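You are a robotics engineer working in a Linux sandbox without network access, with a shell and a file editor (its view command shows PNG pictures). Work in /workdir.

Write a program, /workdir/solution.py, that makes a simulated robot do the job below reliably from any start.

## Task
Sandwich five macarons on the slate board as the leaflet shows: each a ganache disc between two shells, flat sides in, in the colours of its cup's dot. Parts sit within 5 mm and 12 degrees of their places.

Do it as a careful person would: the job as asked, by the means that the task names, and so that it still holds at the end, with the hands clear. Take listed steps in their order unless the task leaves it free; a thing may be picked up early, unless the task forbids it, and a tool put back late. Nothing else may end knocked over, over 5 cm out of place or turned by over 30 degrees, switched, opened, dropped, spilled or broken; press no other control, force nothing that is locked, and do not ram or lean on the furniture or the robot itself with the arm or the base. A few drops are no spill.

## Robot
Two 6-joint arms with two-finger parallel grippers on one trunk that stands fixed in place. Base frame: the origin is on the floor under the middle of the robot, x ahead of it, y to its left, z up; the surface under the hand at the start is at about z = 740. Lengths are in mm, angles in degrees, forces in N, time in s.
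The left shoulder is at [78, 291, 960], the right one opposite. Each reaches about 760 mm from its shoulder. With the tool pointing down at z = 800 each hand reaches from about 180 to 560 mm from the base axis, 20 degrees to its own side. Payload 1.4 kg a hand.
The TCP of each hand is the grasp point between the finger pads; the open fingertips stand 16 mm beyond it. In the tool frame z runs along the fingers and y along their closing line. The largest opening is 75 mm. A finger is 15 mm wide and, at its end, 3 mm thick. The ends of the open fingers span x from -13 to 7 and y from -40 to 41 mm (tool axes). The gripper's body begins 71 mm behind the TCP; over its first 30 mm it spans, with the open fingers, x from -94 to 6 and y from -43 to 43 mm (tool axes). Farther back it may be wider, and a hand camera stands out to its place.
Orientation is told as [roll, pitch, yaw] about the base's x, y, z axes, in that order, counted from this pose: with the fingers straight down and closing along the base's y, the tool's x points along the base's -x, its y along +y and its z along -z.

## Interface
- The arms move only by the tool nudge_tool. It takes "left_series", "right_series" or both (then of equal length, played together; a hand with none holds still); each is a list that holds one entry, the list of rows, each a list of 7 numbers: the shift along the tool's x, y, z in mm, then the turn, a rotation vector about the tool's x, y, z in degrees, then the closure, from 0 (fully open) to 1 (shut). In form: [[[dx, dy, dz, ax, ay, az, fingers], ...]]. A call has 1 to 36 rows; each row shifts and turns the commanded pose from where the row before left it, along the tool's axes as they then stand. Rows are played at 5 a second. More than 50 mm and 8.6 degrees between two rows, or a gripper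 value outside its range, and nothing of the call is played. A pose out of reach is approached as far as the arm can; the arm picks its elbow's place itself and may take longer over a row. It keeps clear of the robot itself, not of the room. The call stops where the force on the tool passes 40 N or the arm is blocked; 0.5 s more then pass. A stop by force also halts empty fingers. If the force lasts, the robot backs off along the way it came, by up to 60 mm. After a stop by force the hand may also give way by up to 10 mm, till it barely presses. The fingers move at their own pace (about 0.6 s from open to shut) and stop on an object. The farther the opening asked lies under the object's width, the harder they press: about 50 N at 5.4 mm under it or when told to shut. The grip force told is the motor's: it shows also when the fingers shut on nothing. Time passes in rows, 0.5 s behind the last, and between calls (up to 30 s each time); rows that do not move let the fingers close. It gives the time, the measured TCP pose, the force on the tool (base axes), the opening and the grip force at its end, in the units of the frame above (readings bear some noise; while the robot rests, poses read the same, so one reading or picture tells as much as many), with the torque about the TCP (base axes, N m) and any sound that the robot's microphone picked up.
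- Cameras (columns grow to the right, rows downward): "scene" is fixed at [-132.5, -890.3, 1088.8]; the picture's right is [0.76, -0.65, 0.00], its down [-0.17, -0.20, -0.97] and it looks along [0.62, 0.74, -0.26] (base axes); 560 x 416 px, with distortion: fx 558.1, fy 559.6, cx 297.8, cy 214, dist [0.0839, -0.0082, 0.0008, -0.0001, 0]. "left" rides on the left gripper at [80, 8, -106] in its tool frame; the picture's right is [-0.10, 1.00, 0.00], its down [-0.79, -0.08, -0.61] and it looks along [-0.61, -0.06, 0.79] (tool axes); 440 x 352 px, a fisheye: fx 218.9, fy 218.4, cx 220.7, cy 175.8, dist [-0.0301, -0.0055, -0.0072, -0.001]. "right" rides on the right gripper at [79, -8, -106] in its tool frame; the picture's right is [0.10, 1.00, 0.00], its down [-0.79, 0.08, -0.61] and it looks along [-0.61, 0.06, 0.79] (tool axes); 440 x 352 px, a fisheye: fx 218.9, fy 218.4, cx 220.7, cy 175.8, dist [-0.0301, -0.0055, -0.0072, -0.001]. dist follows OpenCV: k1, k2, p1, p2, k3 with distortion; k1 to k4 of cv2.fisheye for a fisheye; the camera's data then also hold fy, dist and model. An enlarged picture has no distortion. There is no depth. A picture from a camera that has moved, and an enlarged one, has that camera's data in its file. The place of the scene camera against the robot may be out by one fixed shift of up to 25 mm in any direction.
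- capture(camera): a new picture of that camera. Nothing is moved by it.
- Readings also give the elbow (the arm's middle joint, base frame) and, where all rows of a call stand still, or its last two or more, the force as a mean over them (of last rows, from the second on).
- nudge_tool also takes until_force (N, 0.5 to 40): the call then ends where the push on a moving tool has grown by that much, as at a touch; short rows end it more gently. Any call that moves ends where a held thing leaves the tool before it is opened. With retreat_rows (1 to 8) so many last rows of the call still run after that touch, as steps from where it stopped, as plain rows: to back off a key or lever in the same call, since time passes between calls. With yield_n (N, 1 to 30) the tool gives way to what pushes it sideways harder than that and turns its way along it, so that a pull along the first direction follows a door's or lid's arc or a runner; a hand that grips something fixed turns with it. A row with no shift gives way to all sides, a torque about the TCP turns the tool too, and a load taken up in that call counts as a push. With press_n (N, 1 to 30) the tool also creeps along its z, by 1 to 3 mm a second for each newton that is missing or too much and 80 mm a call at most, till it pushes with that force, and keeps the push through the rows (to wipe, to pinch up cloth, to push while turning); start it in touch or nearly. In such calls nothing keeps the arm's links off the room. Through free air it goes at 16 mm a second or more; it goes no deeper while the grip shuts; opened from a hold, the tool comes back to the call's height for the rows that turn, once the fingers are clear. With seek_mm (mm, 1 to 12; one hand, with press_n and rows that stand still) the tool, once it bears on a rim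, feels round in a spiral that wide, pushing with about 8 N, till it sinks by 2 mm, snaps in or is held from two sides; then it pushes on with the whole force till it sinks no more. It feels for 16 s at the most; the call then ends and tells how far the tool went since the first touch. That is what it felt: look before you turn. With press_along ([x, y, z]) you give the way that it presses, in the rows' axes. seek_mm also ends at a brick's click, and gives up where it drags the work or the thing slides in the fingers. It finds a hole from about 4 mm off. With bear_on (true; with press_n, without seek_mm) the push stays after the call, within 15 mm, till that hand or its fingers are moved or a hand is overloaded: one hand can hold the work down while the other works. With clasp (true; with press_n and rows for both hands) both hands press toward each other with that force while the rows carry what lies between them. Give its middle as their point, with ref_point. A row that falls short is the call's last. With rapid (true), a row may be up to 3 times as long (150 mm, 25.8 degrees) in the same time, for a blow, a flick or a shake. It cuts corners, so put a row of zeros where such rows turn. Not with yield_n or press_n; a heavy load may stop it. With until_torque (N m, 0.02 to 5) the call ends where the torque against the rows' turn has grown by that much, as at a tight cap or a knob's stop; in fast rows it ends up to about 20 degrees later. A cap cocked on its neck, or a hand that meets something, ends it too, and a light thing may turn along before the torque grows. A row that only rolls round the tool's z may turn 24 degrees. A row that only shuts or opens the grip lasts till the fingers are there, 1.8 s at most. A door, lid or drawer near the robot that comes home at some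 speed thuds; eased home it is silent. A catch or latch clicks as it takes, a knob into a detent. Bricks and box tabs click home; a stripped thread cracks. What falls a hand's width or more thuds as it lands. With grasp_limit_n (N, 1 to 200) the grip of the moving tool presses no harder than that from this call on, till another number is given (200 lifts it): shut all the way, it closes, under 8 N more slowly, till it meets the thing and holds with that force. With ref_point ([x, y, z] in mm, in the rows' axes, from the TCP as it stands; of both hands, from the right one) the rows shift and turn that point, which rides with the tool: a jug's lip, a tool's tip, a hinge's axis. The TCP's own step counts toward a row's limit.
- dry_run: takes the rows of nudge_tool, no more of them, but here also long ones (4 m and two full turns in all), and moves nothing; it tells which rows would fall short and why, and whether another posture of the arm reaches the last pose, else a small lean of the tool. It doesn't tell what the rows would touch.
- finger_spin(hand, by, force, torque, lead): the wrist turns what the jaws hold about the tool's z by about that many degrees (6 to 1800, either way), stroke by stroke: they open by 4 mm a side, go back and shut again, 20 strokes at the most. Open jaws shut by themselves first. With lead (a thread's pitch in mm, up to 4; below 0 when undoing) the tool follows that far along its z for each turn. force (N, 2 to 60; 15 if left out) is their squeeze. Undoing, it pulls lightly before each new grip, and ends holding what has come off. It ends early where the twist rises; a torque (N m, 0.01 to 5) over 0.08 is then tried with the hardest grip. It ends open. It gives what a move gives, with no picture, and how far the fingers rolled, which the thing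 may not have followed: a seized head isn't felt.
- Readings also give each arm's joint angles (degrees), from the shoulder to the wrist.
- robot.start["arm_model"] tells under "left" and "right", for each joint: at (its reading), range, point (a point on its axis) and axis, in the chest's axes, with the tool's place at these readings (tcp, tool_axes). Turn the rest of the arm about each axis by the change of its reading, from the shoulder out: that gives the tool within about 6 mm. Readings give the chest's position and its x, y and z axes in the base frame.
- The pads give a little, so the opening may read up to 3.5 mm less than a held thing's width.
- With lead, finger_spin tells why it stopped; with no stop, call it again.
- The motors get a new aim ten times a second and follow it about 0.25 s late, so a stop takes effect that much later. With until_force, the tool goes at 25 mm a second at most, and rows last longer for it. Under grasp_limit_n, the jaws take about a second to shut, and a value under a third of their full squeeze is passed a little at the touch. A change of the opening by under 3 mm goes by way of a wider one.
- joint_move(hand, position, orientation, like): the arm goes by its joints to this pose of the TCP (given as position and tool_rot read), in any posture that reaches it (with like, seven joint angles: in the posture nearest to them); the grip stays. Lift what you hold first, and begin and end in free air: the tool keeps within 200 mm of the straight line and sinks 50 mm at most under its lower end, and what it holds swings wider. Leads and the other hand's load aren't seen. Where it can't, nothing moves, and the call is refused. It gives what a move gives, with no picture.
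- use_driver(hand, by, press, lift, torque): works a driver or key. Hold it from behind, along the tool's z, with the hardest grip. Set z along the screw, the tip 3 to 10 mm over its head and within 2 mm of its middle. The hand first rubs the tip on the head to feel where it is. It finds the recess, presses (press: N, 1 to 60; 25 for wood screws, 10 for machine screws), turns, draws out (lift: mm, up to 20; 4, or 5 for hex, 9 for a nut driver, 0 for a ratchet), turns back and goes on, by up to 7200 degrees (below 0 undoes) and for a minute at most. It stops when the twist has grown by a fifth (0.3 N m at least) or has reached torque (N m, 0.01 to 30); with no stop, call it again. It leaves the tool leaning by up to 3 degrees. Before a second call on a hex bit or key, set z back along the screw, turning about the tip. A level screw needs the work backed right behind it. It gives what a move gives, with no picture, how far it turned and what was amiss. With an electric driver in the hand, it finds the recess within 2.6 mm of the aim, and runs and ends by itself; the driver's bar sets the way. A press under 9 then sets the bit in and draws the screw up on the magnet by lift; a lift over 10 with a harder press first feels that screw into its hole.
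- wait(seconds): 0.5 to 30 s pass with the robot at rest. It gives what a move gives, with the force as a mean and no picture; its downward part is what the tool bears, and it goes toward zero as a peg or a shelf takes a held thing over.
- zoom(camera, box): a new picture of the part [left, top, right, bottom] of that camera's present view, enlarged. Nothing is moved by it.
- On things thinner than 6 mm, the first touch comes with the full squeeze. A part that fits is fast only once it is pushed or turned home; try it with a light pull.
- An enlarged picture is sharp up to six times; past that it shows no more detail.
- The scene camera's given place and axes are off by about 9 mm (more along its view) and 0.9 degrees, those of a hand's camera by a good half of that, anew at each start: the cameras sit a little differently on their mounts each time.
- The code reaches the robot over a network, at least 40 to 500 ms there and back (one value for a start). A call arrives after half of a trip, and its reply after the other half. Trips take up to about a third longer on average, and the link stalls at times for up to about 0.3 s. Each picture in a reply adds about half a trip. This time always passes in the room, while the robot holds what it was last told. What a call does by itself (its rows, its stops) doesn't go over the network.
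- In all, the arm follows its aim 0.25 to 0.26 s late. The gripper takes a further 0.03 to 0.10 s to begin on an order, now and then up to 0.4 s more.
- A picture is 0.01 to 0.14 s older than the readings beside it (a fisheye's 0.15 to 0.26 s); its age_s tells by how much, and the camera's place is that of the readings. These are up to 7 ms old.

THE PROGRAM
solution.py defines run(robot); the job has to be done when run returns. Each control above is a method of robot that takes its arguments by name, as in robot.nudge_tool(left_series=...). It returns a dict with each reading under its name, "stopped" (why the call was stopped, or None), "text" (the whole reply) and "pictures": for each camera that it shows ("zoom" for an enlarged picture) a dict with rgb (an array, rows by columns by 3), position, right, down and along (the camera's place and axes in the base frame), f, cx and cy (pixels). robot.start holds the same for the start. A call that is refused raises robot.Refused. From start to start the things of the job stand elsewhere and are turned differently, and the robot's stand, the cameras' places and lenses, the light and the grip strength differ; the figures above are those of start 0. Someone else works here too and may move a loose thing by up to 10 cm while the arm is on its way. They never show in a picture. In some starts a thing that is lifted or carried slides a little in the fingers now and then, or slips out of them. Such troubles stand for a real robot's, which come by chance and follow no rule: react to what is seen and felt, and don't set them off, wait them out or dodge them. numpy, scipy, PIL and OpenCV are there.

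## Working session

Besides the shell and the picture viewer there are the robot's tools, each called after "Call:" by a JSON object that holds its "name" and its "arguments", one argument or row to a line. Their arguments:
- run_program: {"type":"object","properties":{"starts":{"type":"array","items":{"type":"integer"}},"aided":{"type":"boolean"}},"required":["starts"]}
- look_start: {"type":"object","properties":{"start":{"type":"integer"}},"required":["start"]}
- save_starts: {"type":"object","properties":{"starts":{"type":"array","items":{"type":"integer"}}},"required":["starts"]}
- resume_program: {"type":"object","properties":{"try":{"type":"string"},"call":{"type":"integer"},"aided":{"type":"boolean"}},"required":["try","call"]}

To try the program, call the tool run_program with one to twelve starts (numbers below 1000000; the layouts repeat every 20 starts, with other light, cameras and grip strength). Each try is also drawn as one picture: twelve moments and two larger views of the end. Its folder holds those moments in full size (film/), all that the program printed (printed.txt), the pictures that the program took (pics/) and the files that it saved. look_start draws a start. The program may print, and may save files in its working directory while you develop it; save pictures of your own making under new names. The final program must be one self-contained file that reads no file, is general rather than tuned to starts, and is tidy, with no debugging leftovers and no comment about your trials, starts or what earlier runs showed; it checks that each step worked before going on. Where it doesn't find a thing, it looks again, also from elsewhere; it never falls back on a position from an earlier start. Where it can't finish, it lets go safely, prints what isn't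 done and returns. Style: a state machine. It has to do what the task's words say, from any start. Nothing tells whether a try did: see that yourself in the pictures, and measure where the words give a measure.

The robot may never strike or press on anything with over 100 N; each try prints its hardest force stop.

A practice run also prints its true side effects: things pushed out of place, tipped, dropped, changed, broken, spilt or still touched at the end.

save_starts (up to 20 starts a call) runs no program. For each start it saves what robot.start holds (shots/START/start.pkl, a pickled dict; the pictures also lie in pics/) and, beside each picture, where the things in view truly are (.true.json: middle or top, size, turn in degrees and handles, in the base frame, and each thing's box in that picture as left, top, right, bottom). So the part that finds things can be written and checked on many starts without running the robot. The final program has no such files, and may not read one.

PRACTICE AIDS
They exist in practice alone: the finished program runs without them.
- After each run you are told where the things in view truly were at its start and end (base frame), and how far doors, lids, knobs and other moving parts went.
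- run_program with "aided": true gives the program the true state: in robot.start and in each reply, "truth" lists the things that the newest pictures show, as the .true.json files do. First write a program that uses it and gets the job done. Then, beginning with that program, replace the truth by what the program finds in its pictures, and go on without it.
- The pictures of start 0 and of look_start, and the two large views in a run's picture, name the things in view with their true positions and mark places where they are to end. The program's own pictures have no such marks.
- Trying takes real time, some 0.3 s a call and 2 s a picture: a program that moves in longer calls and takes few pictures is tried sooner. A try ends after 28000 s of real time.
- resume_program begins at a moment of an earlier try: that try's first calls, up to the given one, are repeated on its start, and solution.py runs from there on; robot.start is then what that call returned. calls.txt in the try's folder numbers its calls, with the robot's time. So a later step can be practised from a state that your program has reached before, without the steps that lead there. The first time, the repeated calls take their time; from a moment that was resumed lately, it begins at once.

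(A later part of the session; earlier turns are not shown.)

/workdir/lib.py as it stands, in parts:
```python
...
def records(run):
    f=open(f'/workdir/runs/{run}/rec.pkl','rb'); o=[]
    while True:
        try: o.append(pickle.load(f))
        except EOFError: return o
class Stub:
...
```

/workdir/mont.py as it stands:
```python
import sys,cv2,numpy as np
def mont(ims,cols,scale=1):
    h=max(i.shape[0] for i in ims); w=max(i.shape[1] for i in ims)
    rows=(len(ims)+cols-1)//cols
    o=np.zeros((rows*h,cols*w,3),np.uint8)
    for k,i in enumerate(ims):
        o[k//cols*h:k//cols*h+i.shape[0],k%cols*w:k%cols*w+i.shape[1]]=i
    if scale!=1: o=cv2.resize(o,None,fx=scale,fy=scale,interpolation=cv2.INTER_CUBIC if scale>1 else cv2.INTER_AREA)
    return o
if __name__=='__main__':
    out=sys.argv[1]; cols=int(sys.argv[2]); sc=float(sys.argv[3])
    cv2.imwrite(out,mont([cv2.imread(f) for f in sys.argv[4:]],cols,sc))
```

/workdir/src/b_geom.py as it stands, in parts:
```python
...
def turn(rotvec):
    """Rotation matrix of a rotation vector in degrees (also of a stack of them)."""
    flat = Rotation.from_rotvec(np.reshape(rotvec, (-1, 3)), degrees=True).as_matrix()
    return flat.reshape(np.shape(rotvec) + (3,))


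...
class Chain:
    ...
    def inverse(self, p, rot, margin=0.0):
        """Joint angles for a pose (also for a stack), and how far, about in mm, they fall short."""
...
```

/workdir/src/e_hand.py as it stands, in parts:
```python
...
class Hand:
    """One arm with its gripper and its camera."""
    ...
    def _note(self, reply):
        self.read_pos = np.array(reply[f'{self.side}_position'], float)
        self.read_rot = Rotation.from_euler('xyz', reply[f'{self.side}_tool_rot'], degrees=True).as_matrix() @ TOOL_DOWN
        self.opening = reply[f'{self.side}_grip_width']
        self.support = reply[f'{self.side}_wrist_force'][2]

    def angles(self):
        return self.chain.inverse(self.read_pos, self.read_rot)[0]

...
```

```bash
cd /workdir && cat x_lag.py | head -40; cat > t63.py <<'E'
# integrate the commanded pose and compare with the readings
from lib import *
np.set_printoptions(precision=2,linewidth=220)
def track(run,side):
    R=records(run); h=Hand(Stub(R[0][2]),side); pos,rot=h.read_pos.copy(),h.read_rot.copy(); out=[]
    for n,(name,kw,r) in enumerate(R):
        if name!='nudge_tool' or side+'_series' not in kw: continue
        rows=np.array(kw[side+'_series'][0])
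        for row in rows: pos=pos+rot@row[:3]; rot=rot@turn(row[3:6])
        h._note(r)
        if r['stopped']: pos,rot=h.read_pos.copy(),h.read_rot.copy()
        q=h.angles(); qc=h.chain.inverse(pos,rot)[0]
        out.append(dict(n=n,rows=rows,q=q,qc=qc,e=h.read_pos-pos,stop=bool(r['stopped']),t=r['clock'],F=np.array(r[side+'_wrist_force']),uf='until_force' in kw))
    return out
if __name__=='__main__':
    for o in track(sys.argv[1],sys.argv[2])[int(sys.argv[3]):int(sys.argv[4])]:
        print(o['n'],len(o['rows']),'t%.1f'%o['t'],'e',o['e'].round(1),'dq',o['q']-o['qc'],'qc',o['qc'][1:3].round(1),'STOP' if o['stop'] else '')
E
python3 t63.py 018_start49 right 0 400 | awk 'NR%12==0 || ($1>388 && $1<420)'
```

```text
def run(robot):
    h = Hand(robot, 'left')
    h.move([stance_of(400, 150, 900, -20, 25), stance_of(520, 48, 865, -29, 25)], rest=3)
    robot.wait(seconds=1.0); h.look()
    for pace, far in ((0.25, 590), (1, 590), (1, 575), (1, 560)):
        for s in (stance_of(far, 49, 815, -25, 25), stance_of(520, 48, 865, -29, 25)):
            h.move([s], pace=pace)
            h.look()
            for k in range(2):
                h._note(robot.wait(seconds=0.5)); h.look()
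44 5 t85.8 e [-2.1 -1.5  3.3] dq [-0.09 -0.56  0.26  0.68 -0.42  0.49] qc [62.1 57.7] 
61 24 t111.2 e [2.1 0.3 2.5] dq [-0.09 -0.57  0.69 -0.77  0.32  0.57] qc [65.4 40.6] 
78 4 t141.9 e [ 1.2 -1.1 -0.6] dq [-0.06  0.1   0.11 -0.58  0.11 -0.13] qc [ 17.  123.7] 
116 2 t200.2 e [-0.4 -2.7  0.8] dq [-0.24 -0.07 -0.16  0.53  0.19 -0.58] qc [ 33.1 112. ] 
162 5 t280.3 e [-0.5 -0.9  1.9] dq [-0.16 -0.15 -0.25  0.69 -0.09  0.44] qc [42.6 91.6] 
178 2 t297.1 e [ 2.7 -0.3  2.1] dq [-0.15 -0.35  0.2  -0.61  0.17  0.44] qc [42.8 91.3] 
217 3 t362.9 e [ 1.4 -0.4  2.4] dq [-0.13 -0.7   0.87 -0.58 -0.12 -0.67] qc [69.3 44. ] 
234 5 t394.7 e [-1.8 -0.6  0.1] dq [-0.12  0.13 -0.3   0.67 -0.01 -0.43] qc [48.1 83.5] 
250 4 t414.8 e [-0.2 -0.7 -3.8] dq [ 0.02  0.17  0.66 -0.95  0.15 -0.38] qc [35.9 92.6] 
268 2 t439.8 e [ 1.5 -2.2  0.5] dq [-0.24 -0.11  0.07 -0.31  0.06 -0.73] qc [ 35.  104.8] 
285 5 t462.8 e [ 2.5  0.3 -2. ] dq [ 0.07  0.35 -0.2  -0.53 -0.35 -0.51] qc [62.3 56. ] 
301 3 t482.4 e [ 3.2 -0.9  2.1] dq [ 0.04 -0.32  0.17 -0.72 -0.16 -0.65] qc [64.8 54.5] 
317 2 t501.2 e [-2.4  0.9  0.1] dq [-0.06 -0.26  0.39  0.14 -0.37 -0.39] qc [ 29.2 115.4] 
335 2 t525.6 e [-0.9 -1.4  0.2] dq [-0.08 -0.22  0.31  0.02 -0.01 -0.46] qc [43.6 90.1] 
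352 4 t542.9 e [ 1.4 -1.5 -2.8] dq [-0.03  0.1   0.56 -1.    0.5  -0.33] qc [39.3 87.2] 
370 2 t564.9 e [-0.5 -2.6  2.2] dq [-0.07 -0.06 -0.48  1.09  0.44 -0.51] qc [48.3 81.2] 
387 3 t584.8 e [2.6 0.5 1.8] dq [ 0.03 -0.12 -0.2  -0.24  0.22 -0.14] qc [48.8 80.6] 
389 2 t586.5 e [2.3 0.6 0.9] dq [ 0.05  0.01 -0.22 -0.25  0.23 -0.11] qc [48.8 80.6] 
390 4 t588.1 e [ 2.2 -0.2 -3.8] dq [ 0.06  0.57 -0.1  -0.63  0.54  0.12] qc [44.7 77.2] 
392 30 t595.5 e [ 0.2 -2.7  1.9] dq [-0.24 -1.38  2.48 -1.92 -0.15 -0.69] qc [69.2 33.3] 
394 18 t600.2 e [-3.6 -1.  -1.5] dq [-0.12 -0.49  1.22 -0.29  0.23 -0.42] qc [70.1 42.5] 
396 2 t601.7 e [-2.1  0.7 -0.8] dq [-0.05 -0.43  0.98 -0.28 -0.22 -0.23] qc [69.9 43.7] 
397 2 t602.8 e [ 2.6 -1.5  2.1] dq [-0.06 -0.13 -0.05 -0.55  0.01  0.19] qc [71.2 41.8] 
398 2 t603.9 e [-2.1  1.2 -2.7] dq [-0.02  0.18  0.13  0.27 -0.15  0.37] qc [70.5 43. ] 
399 2 t607.9 e [-0.4  1.  -0.5] dq [ 0.04 -0.47  1.07 -0.73 -0.07  0.34] qc [70.5 43. ] 
400 2 t609.2 e [0.9 0.3 0.6] dq [ 0.01 -0.27  0.46 -0.52 -0.09  0.32] qc [70.5 43. ] 
401 18 t613.5 e [-0.1 -0.6 -4.5] dq [ 0.03 -0.54  2.14 -1.87  0.36  0.19] qc [68.3 35.1] 
402 17 t617.6 e [-1.8  0.9 -3.5] dq [ 0.05  0.4  -0.07  0.42  0.23  0.45] qc [44.9 66.6] 
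404 5 t621.2 e [ 1.2 -2.2  2.8] dq [-0.1  -0.41  0.34 -0.62  0.39  0.74] qc [64.7 43.7] 
406 5 t623.3 e [-1.2  1.6  1.2] dq [-0.02 -0.42  0.52  0.06 -0.28  0.7 ] qc [66.9 50.5] 
408 3 t625.0 e [-0.   1.5  1. ] dq [-0.    0.06 -0.41  0.57 -0.35  0.52] qc [68.1 49.6] 
409 3 t626.4 e [-0.7  0.6 -1.5] dq [-0.06 -0.3   0.98 -0.77 -0.47 -0.48] qc [68.4 49.3] 
410 6 t628.3 e [ 0.8 -0.6 -4.4] dq [-0.05  0.19  0.7  -1.06 -0.19 -0.5 ] qc [63.6 43.7] 
411 7 t632.0 e [ 3.  -0.7  2.4] dq [-0.03 -0.42  0.54 -1.09 -0.36 -0.55] qc [65.  42.5] 
413 5 t634.1 e [-1.9 -1.4  2. ] dq [-0.07 -0.3   0.07  0.47  0.3  -0.44] qc [66.5 50.9] 
415 3 t635.8 e [-2.6 -1.   1.1] dq [-0.08 -0.32  0.3   0.39  0.24 -0.39] qc [67.2 51.9] 
416 5 t637.5 e [ 0.7 -1.  -3.3] dq [-0.2  -0.16  1.18 -1.47 -0.49 -0.28] qc [62.4 46.9] 
417 25 t644.5 e [ 2.2 -2.2  2.3] dq [-0.03 -0.01 -0.39 -0.34  0.34  0.35] qc [68.5 36. ] 
419 18 t649.5 e [-2.4  0.6  0.2] dq [-0.   -0.46  0.74  0.07  0.23  0.42] qc [70.7 40.9] 
422 2 t652.7 e [ 0.  -0.9  1.7] dq [-0.11 -0.31  0.32 -0.14 -0.2  -0.47] qc [73.2 40.2] 
440 2 t681.0 e [-1.7 -0.2  1. ] dq [-0.11 -0.34  0.39  0.02 -0.13 -0.49] qc [49.5 82.6] 
476 33 t761.6 e [1.8 0.6 0.2] dq [-0.15 -0.45  0.87 -0.97  0.02  0.5 ] qc [67.7 33.8] 
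494 3 t791.0 e [-1.5  0.8  0.3] dq [ 0.01 -0.2   0.28 -0.01 -0.39  0.18] qc [46.  82.1] 
532 2 t856.4 e [2.7 2.2 0.3] dq [-0.04  0.13 -0.29 -0.55  0.04 -0.39] qc [69.3 43.8] 
547 24 t900.0 e [-1.7 -2.4 -2.8] dq [-0.23  0.28  0.2   0.09  0.17  0.44] qc [35.5 93.3] 
585 5 t974.6 e [-0.7 -0.8  1.2] dq [-0.   -0.28  0.24  0.09 -0.17 -0.59] qc [61.8 56. ] 
601 5 t1004.2 e [ 1.9  1.  -4.4] dq [-0.07  0.49  0.09 -0.79  0.2   0.42] qc [59.8 48.3] 
638 2 t1062.9 e [ 0.6 -1.6 -1.6] dq [ 0.   -0.25  0.9  -0.73  0.43 -0.29] qc [64.6 53.7] 
675 2 t1128.7 e [1.9 0.6 0.7] dq [ 0.   -0.36  0.64 -0.94  0.31 -0.51] qc [64.6 53.6] 
695 3 t1154.2 e [-3.  -0.2 -1. ] dq [ 0.17 -0.14  0.43  0.11  0.61 -0.13] qc [ 22.  111.3] 
```

```bash
cd /workdir && wc -l src/*.py && cat src/a_head.py src/b_geom.py
```

```text
  114 src/a_head.py
   93 src/b_geom.py
  365 src/c_vision.py
  135 src/d_calib.py
  132 src/e_hand.py
  404 src/f_scene.py
  172 src/g_plan.py
  430 src/h_job.py
 1845 total
"""Sandwich five macarons on the slate board.

The layers go on in the leaflet's order: all lower shells (flat side up), all
ganache discs, all upper shells (flat side down).  The hand cameras find the
things and calibrate the arms against them; every grasp and every placing is
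aimed from a close picture and checked in another one.  A part that no single
arm can bring to its cup is handed over on a free spot of its tray.

Units: mm, degrees, N.  Positions are in the base frame unless said otherwise.
"""
import itertools
from collections import Counter
from copy import copy
from dataclasses import dataclass, field, replace
from enum import Enum, auto

import cv2
import numpy as np
from scipy.optimize import linear_sum_assignment
from scipy.spatial.transform import Rotation

# ---------------------------------------------------------------- the things

TABLE_Z, TRAY_Z, SLATE_Z, RIM_Z = 740.0, 744.0, 753.9, 758.1
TRAY_REACH = 150.0                                          # how far parts lie from their tray's middle
CUP_OFFSETS, DOT_OFFSET = 66.0 * np.arange(-2, 3), 39.8
BOARD_HALF_SIZE, BOARD_MIDDLE = (168.0, 43.0), -13.5        # the middle lies this far beside the cups' line
UP = np.array([0.0, 0.0, 1.0])


def lathe(profile):
    """Points on a body of revolution, from (height, radius) pairs."""
    turn = np.linspace(0, 2 * np.pi, 72, endpoint=False)
    return np.array([[r * np.cos(a), r * np.sin(a), z] for z, r in profile for a in turn])


SHELL_PROFILE = [(-5, 20.0), (-3, 20.65), (-0.5, 20.05), (1.5, 19.2), (3, 17.4), (4.2, 13.5), (5, 5)]
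SHAPES = {
    'upper': lathe(SHELL_PROFILE),
    'lower': lathe([(-z, r) for z, r in SHELL_PROFILE]),
    'ganache': lathe([(-4, 17.5), (-3.1, 18.7), (3.1, 18.7), (4, 17.5)]),
    'dot': lathe([(0, 12.55)]),
    'rim': lathe([(0, 24.35), (SLATE_Z - RIM_Z, 24.35)]),
}
# The lit tops; the flanks under them may be lost in shadow.
FACES = {**SHAPES, 'lower': lathe([(5, 19.85), (3.3, 20.45)]), 'ganache': lathe([(4, 17.5), (3.1, 18.7)]),
         'rim': lathe([(0, 24.35)])}

DIAMETER = {'disc': 39.5, 'upper': 41.0, 'lower': 41.0, 'ganache': 37.2, 'dot': 25.1, 'rim': 48.7}
USUAL_Z = {'disc': 749.0, 'dot': SLATE_Z, 'rim': RIM_Z}
HALF_HEIGHT = {'lower': 5.0, 'ganache': 4.0, 'upper': 5.0}
FLAT_UP = {'lower': 1, 'ganache': 0, 'upper': -1}
LAYERS = ['lower', 'ganache', 'upper']
STACK_Z = {'lower': 759.7, 'ganache': 768.4, 'upper': 777.6}    # middles of the parts in a cup

SHELL_COLOURS = {'green': (150, 188, 111), 'yellow': (217, 188, 81), 'purple': (159, 123, 178),
                 'blue': (107, 156, 190), 'brown': (121, 83, 58)}
GANACHE_COLOURS = {'mango': (240, 150, 58), 'vanilla': (228, 222, 205), 'caramel': (212, 165, 100),
                   'raspberry': (187, 56, 70), 'chocolate': (84, 63, 51)}
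COLOURS = {**SHELL_COLOURS, **GANACHE_COLOURS}
# Hue range (degrees) and least saturations by which coloured discs are cut out of a picture.
HUE_BANDS = [((6, 66), (0.24, 0.32, 0.42)), ((66, 145), (0.15, 0.25)), ((172, 228), (0.14, 0.22, 0.3, 0.37)),
             ((245, 320), (0.09, 0.16, 0.22)), ((325, 368), (0.4,))]
WHITE_LEVELS = (110, 130, 150, 170, 190, 210, 228, 243)
LEAST_AGREEMENT, MOST_DOUBT = 0.7, 5.0

LEAFLET_HALF_WIDTH, LEAFLET_LENGTH, LEAFLET_LEAN = 210.0, 300.0, 30.0

# ----------------------------------------------------------------- the robot

CAMERA_MOUNT = {'left': np.array([79.5, 7.8, -106.3]), 'right': np.array([79.5, -7.8, -106.3])}
FINGERTIP = np.array([6.5, 0.0, 16.0])      # tool frame: between the near corners of the tips
FULL_OPENING = 75.3
GRIP_FORCE, TOUCH_FORCE, STOP_FORCE = 10, 4, 12
CLOSE_UP = [110, 70, 330, 246]              # part of a hand camera's view around the fingertips
# Corners of a finger and of the gripper's body (tool frame; a finger's y counts from its pad).
FINGER_ENDS = [np.array(corners, float) for corners in (
    [(6.5, 0, 16), (6.5, 3, 16), (-3.5, 0, 16), (-3.5, 3, 16), (6.5, 0, -12), (6.5, 7, -12), (-32, 0, -12)],
    [(6.5, 0, -12), (6.5, 7, -12), (-32, 0, -12), (6.5, 0, -66), (6.5, 28, -66), (-94, 0, -66), (-94, 24, -66)])]
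GRIPPER_BODY = np.array([(x, y, z) for x in (6, -94) for y in (-62, 62) for z in (-62, -104)], float)
# Balls (x, y, z, radius) that stand for a finger and for the rest of the hand when room is reckoned.
FINGER_BALLS = np.array([(4.5, 1.5, 14, 2), (-2, 1.5, 14, 2), (2, 3, 0, 4.5), (-14, 3, 2, 4),
                         (-3, 7, -25, 9), (-42, 7, -25, 9), (-80, 12, -62, 14)])
BODY_BALLS = np.array([(x, y, -82, 19) for x in (-8, -78) for y in (-46, 0, 46)] + [(82, 0, -110, 20)])
ARM_RADIUS = 50.0
LEAST_ELBOW, STEADY_ELBOW = 20.0, 40.0      # an arm stretched beyond the second is slow to settle
PLAY = np.array([0.03, 0.27, 0.12, 0.5, 0.45, 0.44])    # how far friction holds each joint behind its command
PLATFORM = np.array([-400, -500, 0]), np.array([168, 500, 856])     # the robot's own stand

# ------------------------------------------------------------------ the work

HOVER_Z = 805.0                                             # of the fingertips, between the places
TIP_HEIGHT = {'lower': 5.5, 'ganache': 3.0, 'upper': 3.0}   # of the fingertips over a held part's underside
# Steps by which a part goes down onto its goal.  An upper shell isn't pressed: it would drag the ganache along.
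SET_HEIGHTS = {'lower': (4, 1, -1, -2), 'ganache': (4, 1, -1), 'upper': (4, 1, 1)}
GRIP_SPREAD = np.array([2.0, 0.7, 1.5])                     # of a held part's place in the fingers
HELD_LOOKS = 0.99                                           # of its size, as the fingers shade its edge
OPEN_BY = 13.0                                              # over a part's width
PITCHES = np.arange(-10.0, 46, 5)
RELAY_COST = 2.5
AIM_WITHIN, GOOD_WITHIN, ALLOWED = 2.0, 3.0, 4.0            # of a part from its place

# Stances as fingertips' x, y, z, then yaw and pitch.
PARKS = {'left': (203, 505, 965, 55, 0), 'right': (265, -443, 965, -35, 0)}
FIRST_LOOKS = [(340, -400, 950, -15, 55), (290, -340, 890, -15, 15), (300, -250, 870, 15, 30), (270, -130, 890, 5, 5)]
# The other looks hold for a leaflet that stands at NEAR_LEAFLET, and are shifted with the real one.
NEAR_LEAFLET = np.array([450.0, -190.0, 0.0])
CLOSE_LOOKS = {
    'right': [(340, -20, 850, 45, 30), (310, -100, 850, -10, 10), (320, -250, 835, 20, 20),
              (300, -500, 850, -25, 10), (380, -490, 835, -20, 30)],
    'left': [(340, 270, 950, -5, 55), (330, 290, 845, -45, 30), (430, 170, 835, -10, 30), (290, 160, 850, -5, 10),
             (330, 40, 845, 10, 25), (300, -20, 855, -50, 20)]}
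# Places from which the whole table is seen, counted from the leaflet.
TABLE_LOOKS = [(-150, 0), (-150, -170), (-140, -340), (-20, -340), (-150, 170), (-130, 350), (-10, 350)]

# ------------------------------------------------------------------ geometry

TOOL_DOWN = np.diag([-1.0, 1.0, -1.0])
JOINTS = [0, 1, 3, 4, 5, 6]


def norm(v):
    return float(np.linalg.norm(v))


def turn(rotvec):
    """Rotation matrix of a rotation vector in degrees (also of a stack of them)."""
    flat = Rotation.from_rotvec(np.reshape(rotvec, (-1, 3)), degrees=True).as_matrix()
    return flat.reshape(np.shape(rotvec) + (3,))


def rotvec(matrix):
    return Rotation.from_matrix(matrix.reshape(-1, 3, 3)).as_rotvec(degrees=True).reshape(matrix.shape[:-1])


def attitude(yaw, pitch):
    """Tool axes with a level closing line and the fingers leaning forward by pitch."""
    return turn(np.multiply.outer(yaw, UP)) @ turn(np.multiply.outer(pitch, [0, -1, 0])) @ TOOL_DOWN


def bearing(v):
    return float(np.degrees(np.arctan2(v[1], v[0])))


def heading(yaw):
    angle = np.radians(yaw)
    return np.stack([np.cos(angle), np.sin(angle), np.zeros_like(angle)], -1)


def gap(a, b):
    """Distance as seen from above."""
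    return norm(np.subtract(a[:2], b[:2]))


def at_height(p, z):
    return np.array([p[0], p[1], z], float)


def flip(matrix):
    """Transpose, for stacks too."""
    return np.swapaxes(matrix, -1, -2)


def apply(matrix, vector):
    """Matrix times vector, for stacks of either."""
    return (matrix @ np.asarray(vector, float)[..., None])[..., 0]


class Chain:
    """Kinematics of one arm."""

    def __init__(self, model, chest):
        self.home = np.array(model['at'])[JOINTS]
        self.limits = np.array(model['range'])[JOINTS]
        self.points = np.array(model['point'])[JOINTS] + chest
        axes = np.array(model['axis'])[JOINTS]
        self.axes = axes / np.linalg.norm(axes, axis=1, keepdims=True)
        self.tcp = np.array(model['tcp']) + chest
        self.tool = Rotation.from_matrix(np.array(model['tool_axes']).T).as_matrix()
        self.shoulder = self.points[0]

    def forward(self, q):
        """TCP, tool axes, joint points and joint axes at the angles q (also at a stack of them)."""
        steps = turn(self.axes * (q - self.home)[..., None])
        rot, shift = np.broadcast_to(np.eye(3), q.shape[:-1] + (3, 3)), np.zeros(3)
        points, axes = [], []
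        for j in range(6):
            points.append(rot @ self.points[j] + shift)
            axes.append(rot @ self.axes[j])
            rot = rot @ steps[..., j, :, :]
            shift = points[-1] - rot @ self.points[j]
        return rot @ self.tcp + shift, rot @ self.tool, np.stack(points, -2), np.stack(axes, -2)

    def inverse(self, p, rot, margin=0.0):
        """Joint angles for a pose (also for a stack), and how far, about in mm, they fall short."""
        q = np.broadcast_to(self.home, p.shape[:-1] + (6,)).copy()
        low, high = self.limits[:, 0] + margin, self.limits[:, 1] - margin
        for _ in range(20):
            here, rot_here, points, axes = self.forward(q)
            miss = np.concatenate([p - here, 200 * np.radians(rotvec(rot @ flip(rot_here)))], -1)
            jac = np.concatenate([np.cross(axes, here[..., None, :] - points), 200 * axes], -1)
            step = np.degrees(np.linalg.solve(jac @ flip(jac) + 20 * np.eye(6), jac @ miss[..., None]))[..., 0]
            step *= np.minimum(1, 25 / (np.abs(step).max(-1, keepdims=True) + 1e-9))
            q, before = np.clip(q + step, low, high), q
            if np.abs(q - before).max() < 0.003:
                break
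        return q, np.linalg.norm(miss, axis=-1)
```

```bash
cd /workdir && cat src/e_hand.py src/d_calib.py
```

```text
# --------------------------------------------------------------------- hands

@dataclass
class Stance:
    """Where the fingertips are, which way the hand faces and how far its fingers lean forward."""
    tip: np.ndarray
    yaw: float
    pitch: float

    @property
    def rot(self):
        return attitude(self.yaw, self.pitch)

    def at(self, z):
        return Stance(at_height(self.tip, z), self.yaw, self.pitch)


def stance_of(x, y, z, yaw, pitch):
    return Stance(np.array([x, y, z], float), yaw, pitch)


def camera_axes(picture):
    return Rotation.from_matrix(np.array([picture['right'], picture['down'], picture['along']]).T).as_matrix()


class Hand:
    """One arm with its gripper and its camera."""

    def __init__(self, robot, side):
        self.robot, self.side = robot, side
        self.chain = Chain(robot.start['arm_model'][side], np.array(robot.start['chest position']))
        self.closure = 0.0
        self.lag = np.zeros(6)      # of the joints behind their commands
        self._note(robot.start)
        picture = robot.start['pictures'][side]
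        self.camera_bias = picture['position'] - (self.read_pos + self.read_rot @ CAMERA_MOUNT[side])
        self.model = Calibration(self.chain, CAMERA_MOUNT[side], self.read_rot.T @ camera_axes(picture),
                                 leads=side == 'right')
        self.park = stance_of(*PARKS[side])
        self.park_angles = self.chain.inverse(self.park.tip, self.park.rot)[0]

    def _note(self, reply):
        self.read_pos = np.array(reply[f'{self.side}_position'], float)
        self.read_rot = Rotation.from_euler('xyz', reply[f'{self.side}_tool_rot'], degrees=True).as_matrix() @ TOOL_DOWN
        self.opening = reply[f'{self.side}_grip_width']
        self.support = reply[f'{self.side}_wrist_force'][2]

    def angles(self):
        return self.chain.inverse(self.read_pos, self.read_rot)[0]

    def pose(self):
        """The true place of the fingertips and the true tool axes."""
        return self.model.fingertip_pose(self.angles())

    def stance(self):
        tip, rot = self.pose()
        yaw = bearing(np.cross(rot[:, 1], UP))
        return Stance(tip, yaw, float(np.degrees(np.arctan2(rot[:, 2] @ heading(yaw), -rot[2, 2]))))

    def _play(self, rows, **options):
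        """Play rows; False if they were stopped or fell short."""
        for first in range(0, len(rows), 36):
            series = [[[*map(float, row), self.closure] for row in rows[first:first + 36]]]
            reply = self.robot.nudge_tool(**{f'{self.side}_series': series}, **options)
            self._note(reply)
            dbg(' move', self.side[0], len(rows), options, 't', reply['clock'], 'F', reply[f'{self.side}_wrist_force'], 'w', self.opening, reply[f'{self.side}_grasp_force'], reply['stopped'] or '', [k for k in reply if 'reach' in k] or '')  #dbg
            if reply['stopped'] or any('out of reach' in key for key in reply):
                return False
        return True

    def _arrival(self, q, stance):
        """The joint angles at a stance, coming straight from the angles q; notes how the joints will lag there."""
        start_pos, start_rot = self.chain.forward(q)[:2]
        pos, rot = self.model.readings_for(stance.tip, stance.rot)
        share = np.array([[0.5], [0.8], [0.95], [1.0]])
        path = self.chain.inverse(start_pos + (pos - start_pos) * share,
                                  turn(rotvec(rot @ start_rot.T) * share) @ start_rot)[0]
        for step in np.diff([q, *path], axis=0):
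            self.lag = np.clip(self.lag - 4 * step, -PLAY, PLAY)
        return path[-1]

    def move(self, stances, pace=1.0, rest=1, **options):
        """Go through these stances on straight lines, easing in and out at each; False if stopped on the way."""
        rows, q = [], self.angles()
        elbow = q[2]
        for stance in stances:
            pos, rot = self.chain.forward(q - self.lag)[:2]
            q = self._arrival(q, stance)
            goal_pos, goal_rot = self.chain.forward(q - self.lag)[:2]
            shift, twist = rot.T @ (goal_pos - pos), rotvec(rot.T @ goal_rot)
            count = int(np.ceil(1.5 * max(norm(shift) / 48, norm(twist) / 8.4, 0.01) / pace))
            share = np.linspace(0, 1, count + 1)
            share = share ** 2 * (3 - 2 * share)
            rows += [np.r_[turn(twist * a).T @ shift, twist] * (b - a) for a, b in zip(share, share[1:])]
        if min(elbow, q[2]) < STEADY_ELBOW and abs(q[2] - elbow) > 2:
            rest += 13
        done = self._play(rows + [np.zeros(6)] * rest, **options)
        self.lag = np.clip(self.lag + 0.35 * (self.angles() - q), -PLAY, PLAY) if done else np.zeros(6)
        dbg('   to', stance.tip, round(stance.yaw), round(stance.pitch), 'miss', self.pose()[0] - stance.tip)  #dbg
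        return done

    def ease_down(self, stance, heights=(4, 1, 0)):
        """Go down through these heights over a stance, each step making up for the last; a touch ends it."""
        in_air = self.support
        for above in heights:
            step = stance.at(stance.tip[2] + above)
            if self.pose()[0][2] > step.tip[2] + 0.7:
                stopped = not self.move([step], 0.2, until_force=STOP_FORCE)
                if stopped or above < 2 and self.support > in_air + TOUCH_FORCE:
                    return

    def set_opening(self, width):
        """The fingers go to this width with the next move."""
        self.closure = float(np.clip(1 - width / FULL_OPENING, 0, 1))

    def grip(self, width):
        self.set_opening(width)
        self._play([np.zeros(6)] * 2, grasp_limit_n=GRIP_FORCE)

    def look(self, close_up=False):
        if close_up:
            picture = self.robot.zoom(camera=self.side, box=CLOSE_UP)['pictures']['zoom']
        else:
            picture = self.robot.capture(camera=self.side)['pictures'][self.side]
        self.read_rot = camera_axes(picture) @ self.model.mount_rot.T
        self.read_pos = picture['position'] - self.camera_bias - self.read_rot @ self.model.mount_pos
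        view = View(picture, self.angles(), self.opening)
        self.model.place(view)
        view.block_out()
        return view


# --------------------------------------------------------------- calibration

@dataclass(eq=False)
class Mark:
    """A thing's place for as long as it lies still; it ties the pictures of that time together."""
    centre: np.ndarray
    yaw: float = 0.0
    anchor: np.ndarray = None       # its place as the leading hand sees it


class Calibration:
    """What one arm's readings truly mean, learnt from the pictures of its camera.

    The flaws are: joint offsets, the sag of three joints under load, shift and lean of the
    arm's base, turn and shift of the camera's mount.  Each picture also has a small drift."""

    USUAL = np.r_[np.zeros(6), 0.06, 0.08, 0.5, np.zeros(11)]
    SPREAD = np.r_[[3.5] * 6, 0.05, 0.06, 0.3, [8] * 3, [1.2] * 2, [0.6] * 3, [5] * 3]
    DRIFT = np.r_[[0.15] * 3, [0.5] * 3]
    RECENT = 10

    def __init__(self, chain, mount_pos, mount_rot, leads):
        self.chain, self.mount_pos, self.mount_rot, self.leads = chain, mount_pos, mount_rot, leads
        self.flaws, self.drift = self.USUAL.copy(), np.zeros(6)
        self.survey, self.recent = [], []
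        self.fingertips = None

    def _loads(self, q):
        """Gravity's torque on shoulder, elbow and wrist, in N m."""
        tcp, rot, points, axes = self.chain.forward(q)
        shoulder, elbow, wrist, knuckle = np.moveaxis(points, -2, 0)[1:5]
        masses = [(1.5, (shoulder + elbow) / 2), (1.0, (elbow + wrist) / 2), (0.4, knuckle),
                  (0.9, tcp + rot @ [-44, 0, -110])]
        return np.stack([sum(np.sum(np.cross(place - points[..., j, :], -0.00981 * mass * UP) * axes[..., j, :], -1)
                             for mass, place in masses[j - 1:]) for j in (1, 2, 3)], -1)

    def _tool(self, q, flaws, drift):
        sag = (flaws[..., 6:9] * self._loads(q)) @ np.eye(6)[1:4]
        tcp, rot = self.chain.forward(q + flaws[..., :6] + sag)[:2]
        lean = turn(flaws[..., 12:14] @ np.eye(3)[:2])
        tcp = self.chain.shoulder + apply(lean, tcp - self.chain.shoulder) + flaws[..., 9:12]
        return tcp + drift[..., 3:], turn(drift[..., :3]) @ lean @ rot

    def _mount(self, flaws):
        return self.mount_pos + flaws[..., 17:20], self.mount_rot @ turn(flaws[..., 14:17])

    def fingertip_pose(self, q):
        """Where the fingertips truly are at these readings, and the true tool axes."""
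        tcp, rot = self._tool(q, self.flaws, self.drift)
        return tcp + rot @ FINGERTIP, rot

    def readings_for(self, tip, rot, rounds=3):
        """The TCP and tool axes that are read when the fingertips truly have this pose."""
        read_pos, read_rot = tip - rot @ FINGERTIP, rot
        for _ in range(rounds):
            q = self.chain.inverse(read_pos, read_rot)[0]
            reached_pos, reached_rot = self.chain.forward(q)[:2]
            true_tip, true_rot = self.fingertip_pose(q)
            read_rot = rot @ flip(true_rot) @ reached_rot
            read_pos = reached_pos + (tip - rot @ FINGERTIP) - (true_tip - true_rot @ FINGERTIP)
        return read_pos, read_rot

    def place(self, view):
        """Give a view its true pose and the shape of the gripper in it."""
        tcp, rot = self._tool(view.q, self.flaws, view.drift)
        mount_pos, mount_rot = self._mount(self.flaws)
        view.pos, view.rot = tcp + rot @ mount_pos, rot @ mount_rot
        fingers = [(corners + [0, view.opening / 2, 0]) * [1, side, 1] for corners in FINGER_ENDS for side in (1, -1)]
        view.gripper = [tcp + corners @ rot.T for corners in fingers + [GRIPPER_BODY]]

    def learn(self, view):
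        """Add a picture taken at work; from now on its drift counts."""
        if view.sightings:
            self.recent = self.recent[1 - self.RECENT:] + [view]
            self.solve((6, 3, 3))
        self.drift = view.drift

    def solve(self, tolerances=(30, 15, 8, 5, 3, 3)):
        """Fit flaws, drifts and marks to all sightings; those many spreads off count little."""
        views = self.survey + self.recent
        owners = np.array([i for i, view in enumerate(views) for _ in view.sightings], int)
        sightings = [sighting for view in views for sighting in view.sightings]
        if not sightings:
            return
        marks = list(dict.fromkeys(sighting.mark for sighting in sightings))
        targets = np.array([marks.index(sighting.mark) for sighting in sightings])
        anchored = [i for i, mark in enumerate(marks) if mark.anchor is not None and not self.leads]
        anchors = np.reshape([marks[i].anchor for i in anchored], (-1, 3))
        spots, measured, weights = (np.array([getattr(sighting, name) for sighting in sightings])
                                    for name in ('spot', 'local', 'weights'))
        q = np.array([view.q for view in views])
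        places = np.ravel([[*mark.centre[:2], mark.yaw] for mark in marks])
        usual = np.r_[self.USUAL, np.zeros(6 * len(views)), places]
        spread = np.r_[self.SPREAD, np.tile(self.DRIFT, len(views)), np.full(len(places), 200.0)]

        def unpack(values):
            flaws, drifts, poses = np.split(values, [20, 20 + 6 * len(views)], 1)
            return flaws[:, None], drifts.reshape(len(values), -1, 6), poses.reshape(len(values), -1, 3)

        def misses(values):
            flaws, drifts, poses = unpack(values)
            tcp, rot = self._tool(q, flaws, drifts)
            mount_pos, mount_rot = self._mount(flaws)
            camera_pos, camera_rot = tcp + apply(rot, mount_pos), rot @ mount_rot
            points = (poses * [1, 1, 0])[:, targets] + apply(turn(poses[..., 2:] * UP)[:, targets], spots)
            local = apply(flip(camera_rot)[:, owners], points - camera_pos[:, owners])
            found = [apply(weights, local - measured), (poses[:, anchored] - anchors) / [2, 2, 0.7]]
            if self.fingertips is not None:
                found.append((apply(flip(mount_rot), FINGERTIP - mount_pos) - self.fingertips) / 0.2)
            return np.concatenate(found, 1)

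        values = np.r_[self.flaws, np.ravel([view.drift for view in views]), places]
        flaws, drifts, poses = unpack(robust_fit(misses, values, usual, spread, tolerances)[None])
        self.flaws = flaws[0, 0]
        for view, drift in zip(views, drifts[0]):
            view.drift = drift
            self.place(view)
        for mark, pose in zip(marks, poses[0]):
            mark.centre, mark.yaw = at_height(pose, 0), pose[2]
            if self.leads:
                mark.anchor = pose


def robust_fit(misses, values, usual, spread, tolerances):
    """Gauss-Newton with a prior.  misses maps a stack of values to a stack of rows of three."""
    probes = np.vstack([np.zeros(len(values)), 1e-4 * np.diag(spread)])
    for tolerance in tolerances:
        rows = misses(values + probes)
        rows = rows / np.sqrt(1 + np.sum(rows[0] ** 2, -1, keepdims=True) / tolerance ** 2)
        jac = (rows[1:] - rows[0]).reshape(len(values), -1) / 1e-4
        slope = jac @ rows[0].ravel() + (values - usual) / spread
        values = values - spread * np.linalg.solve(jac @ jac.T + np.eye(len(values)), slope)
    return values
```

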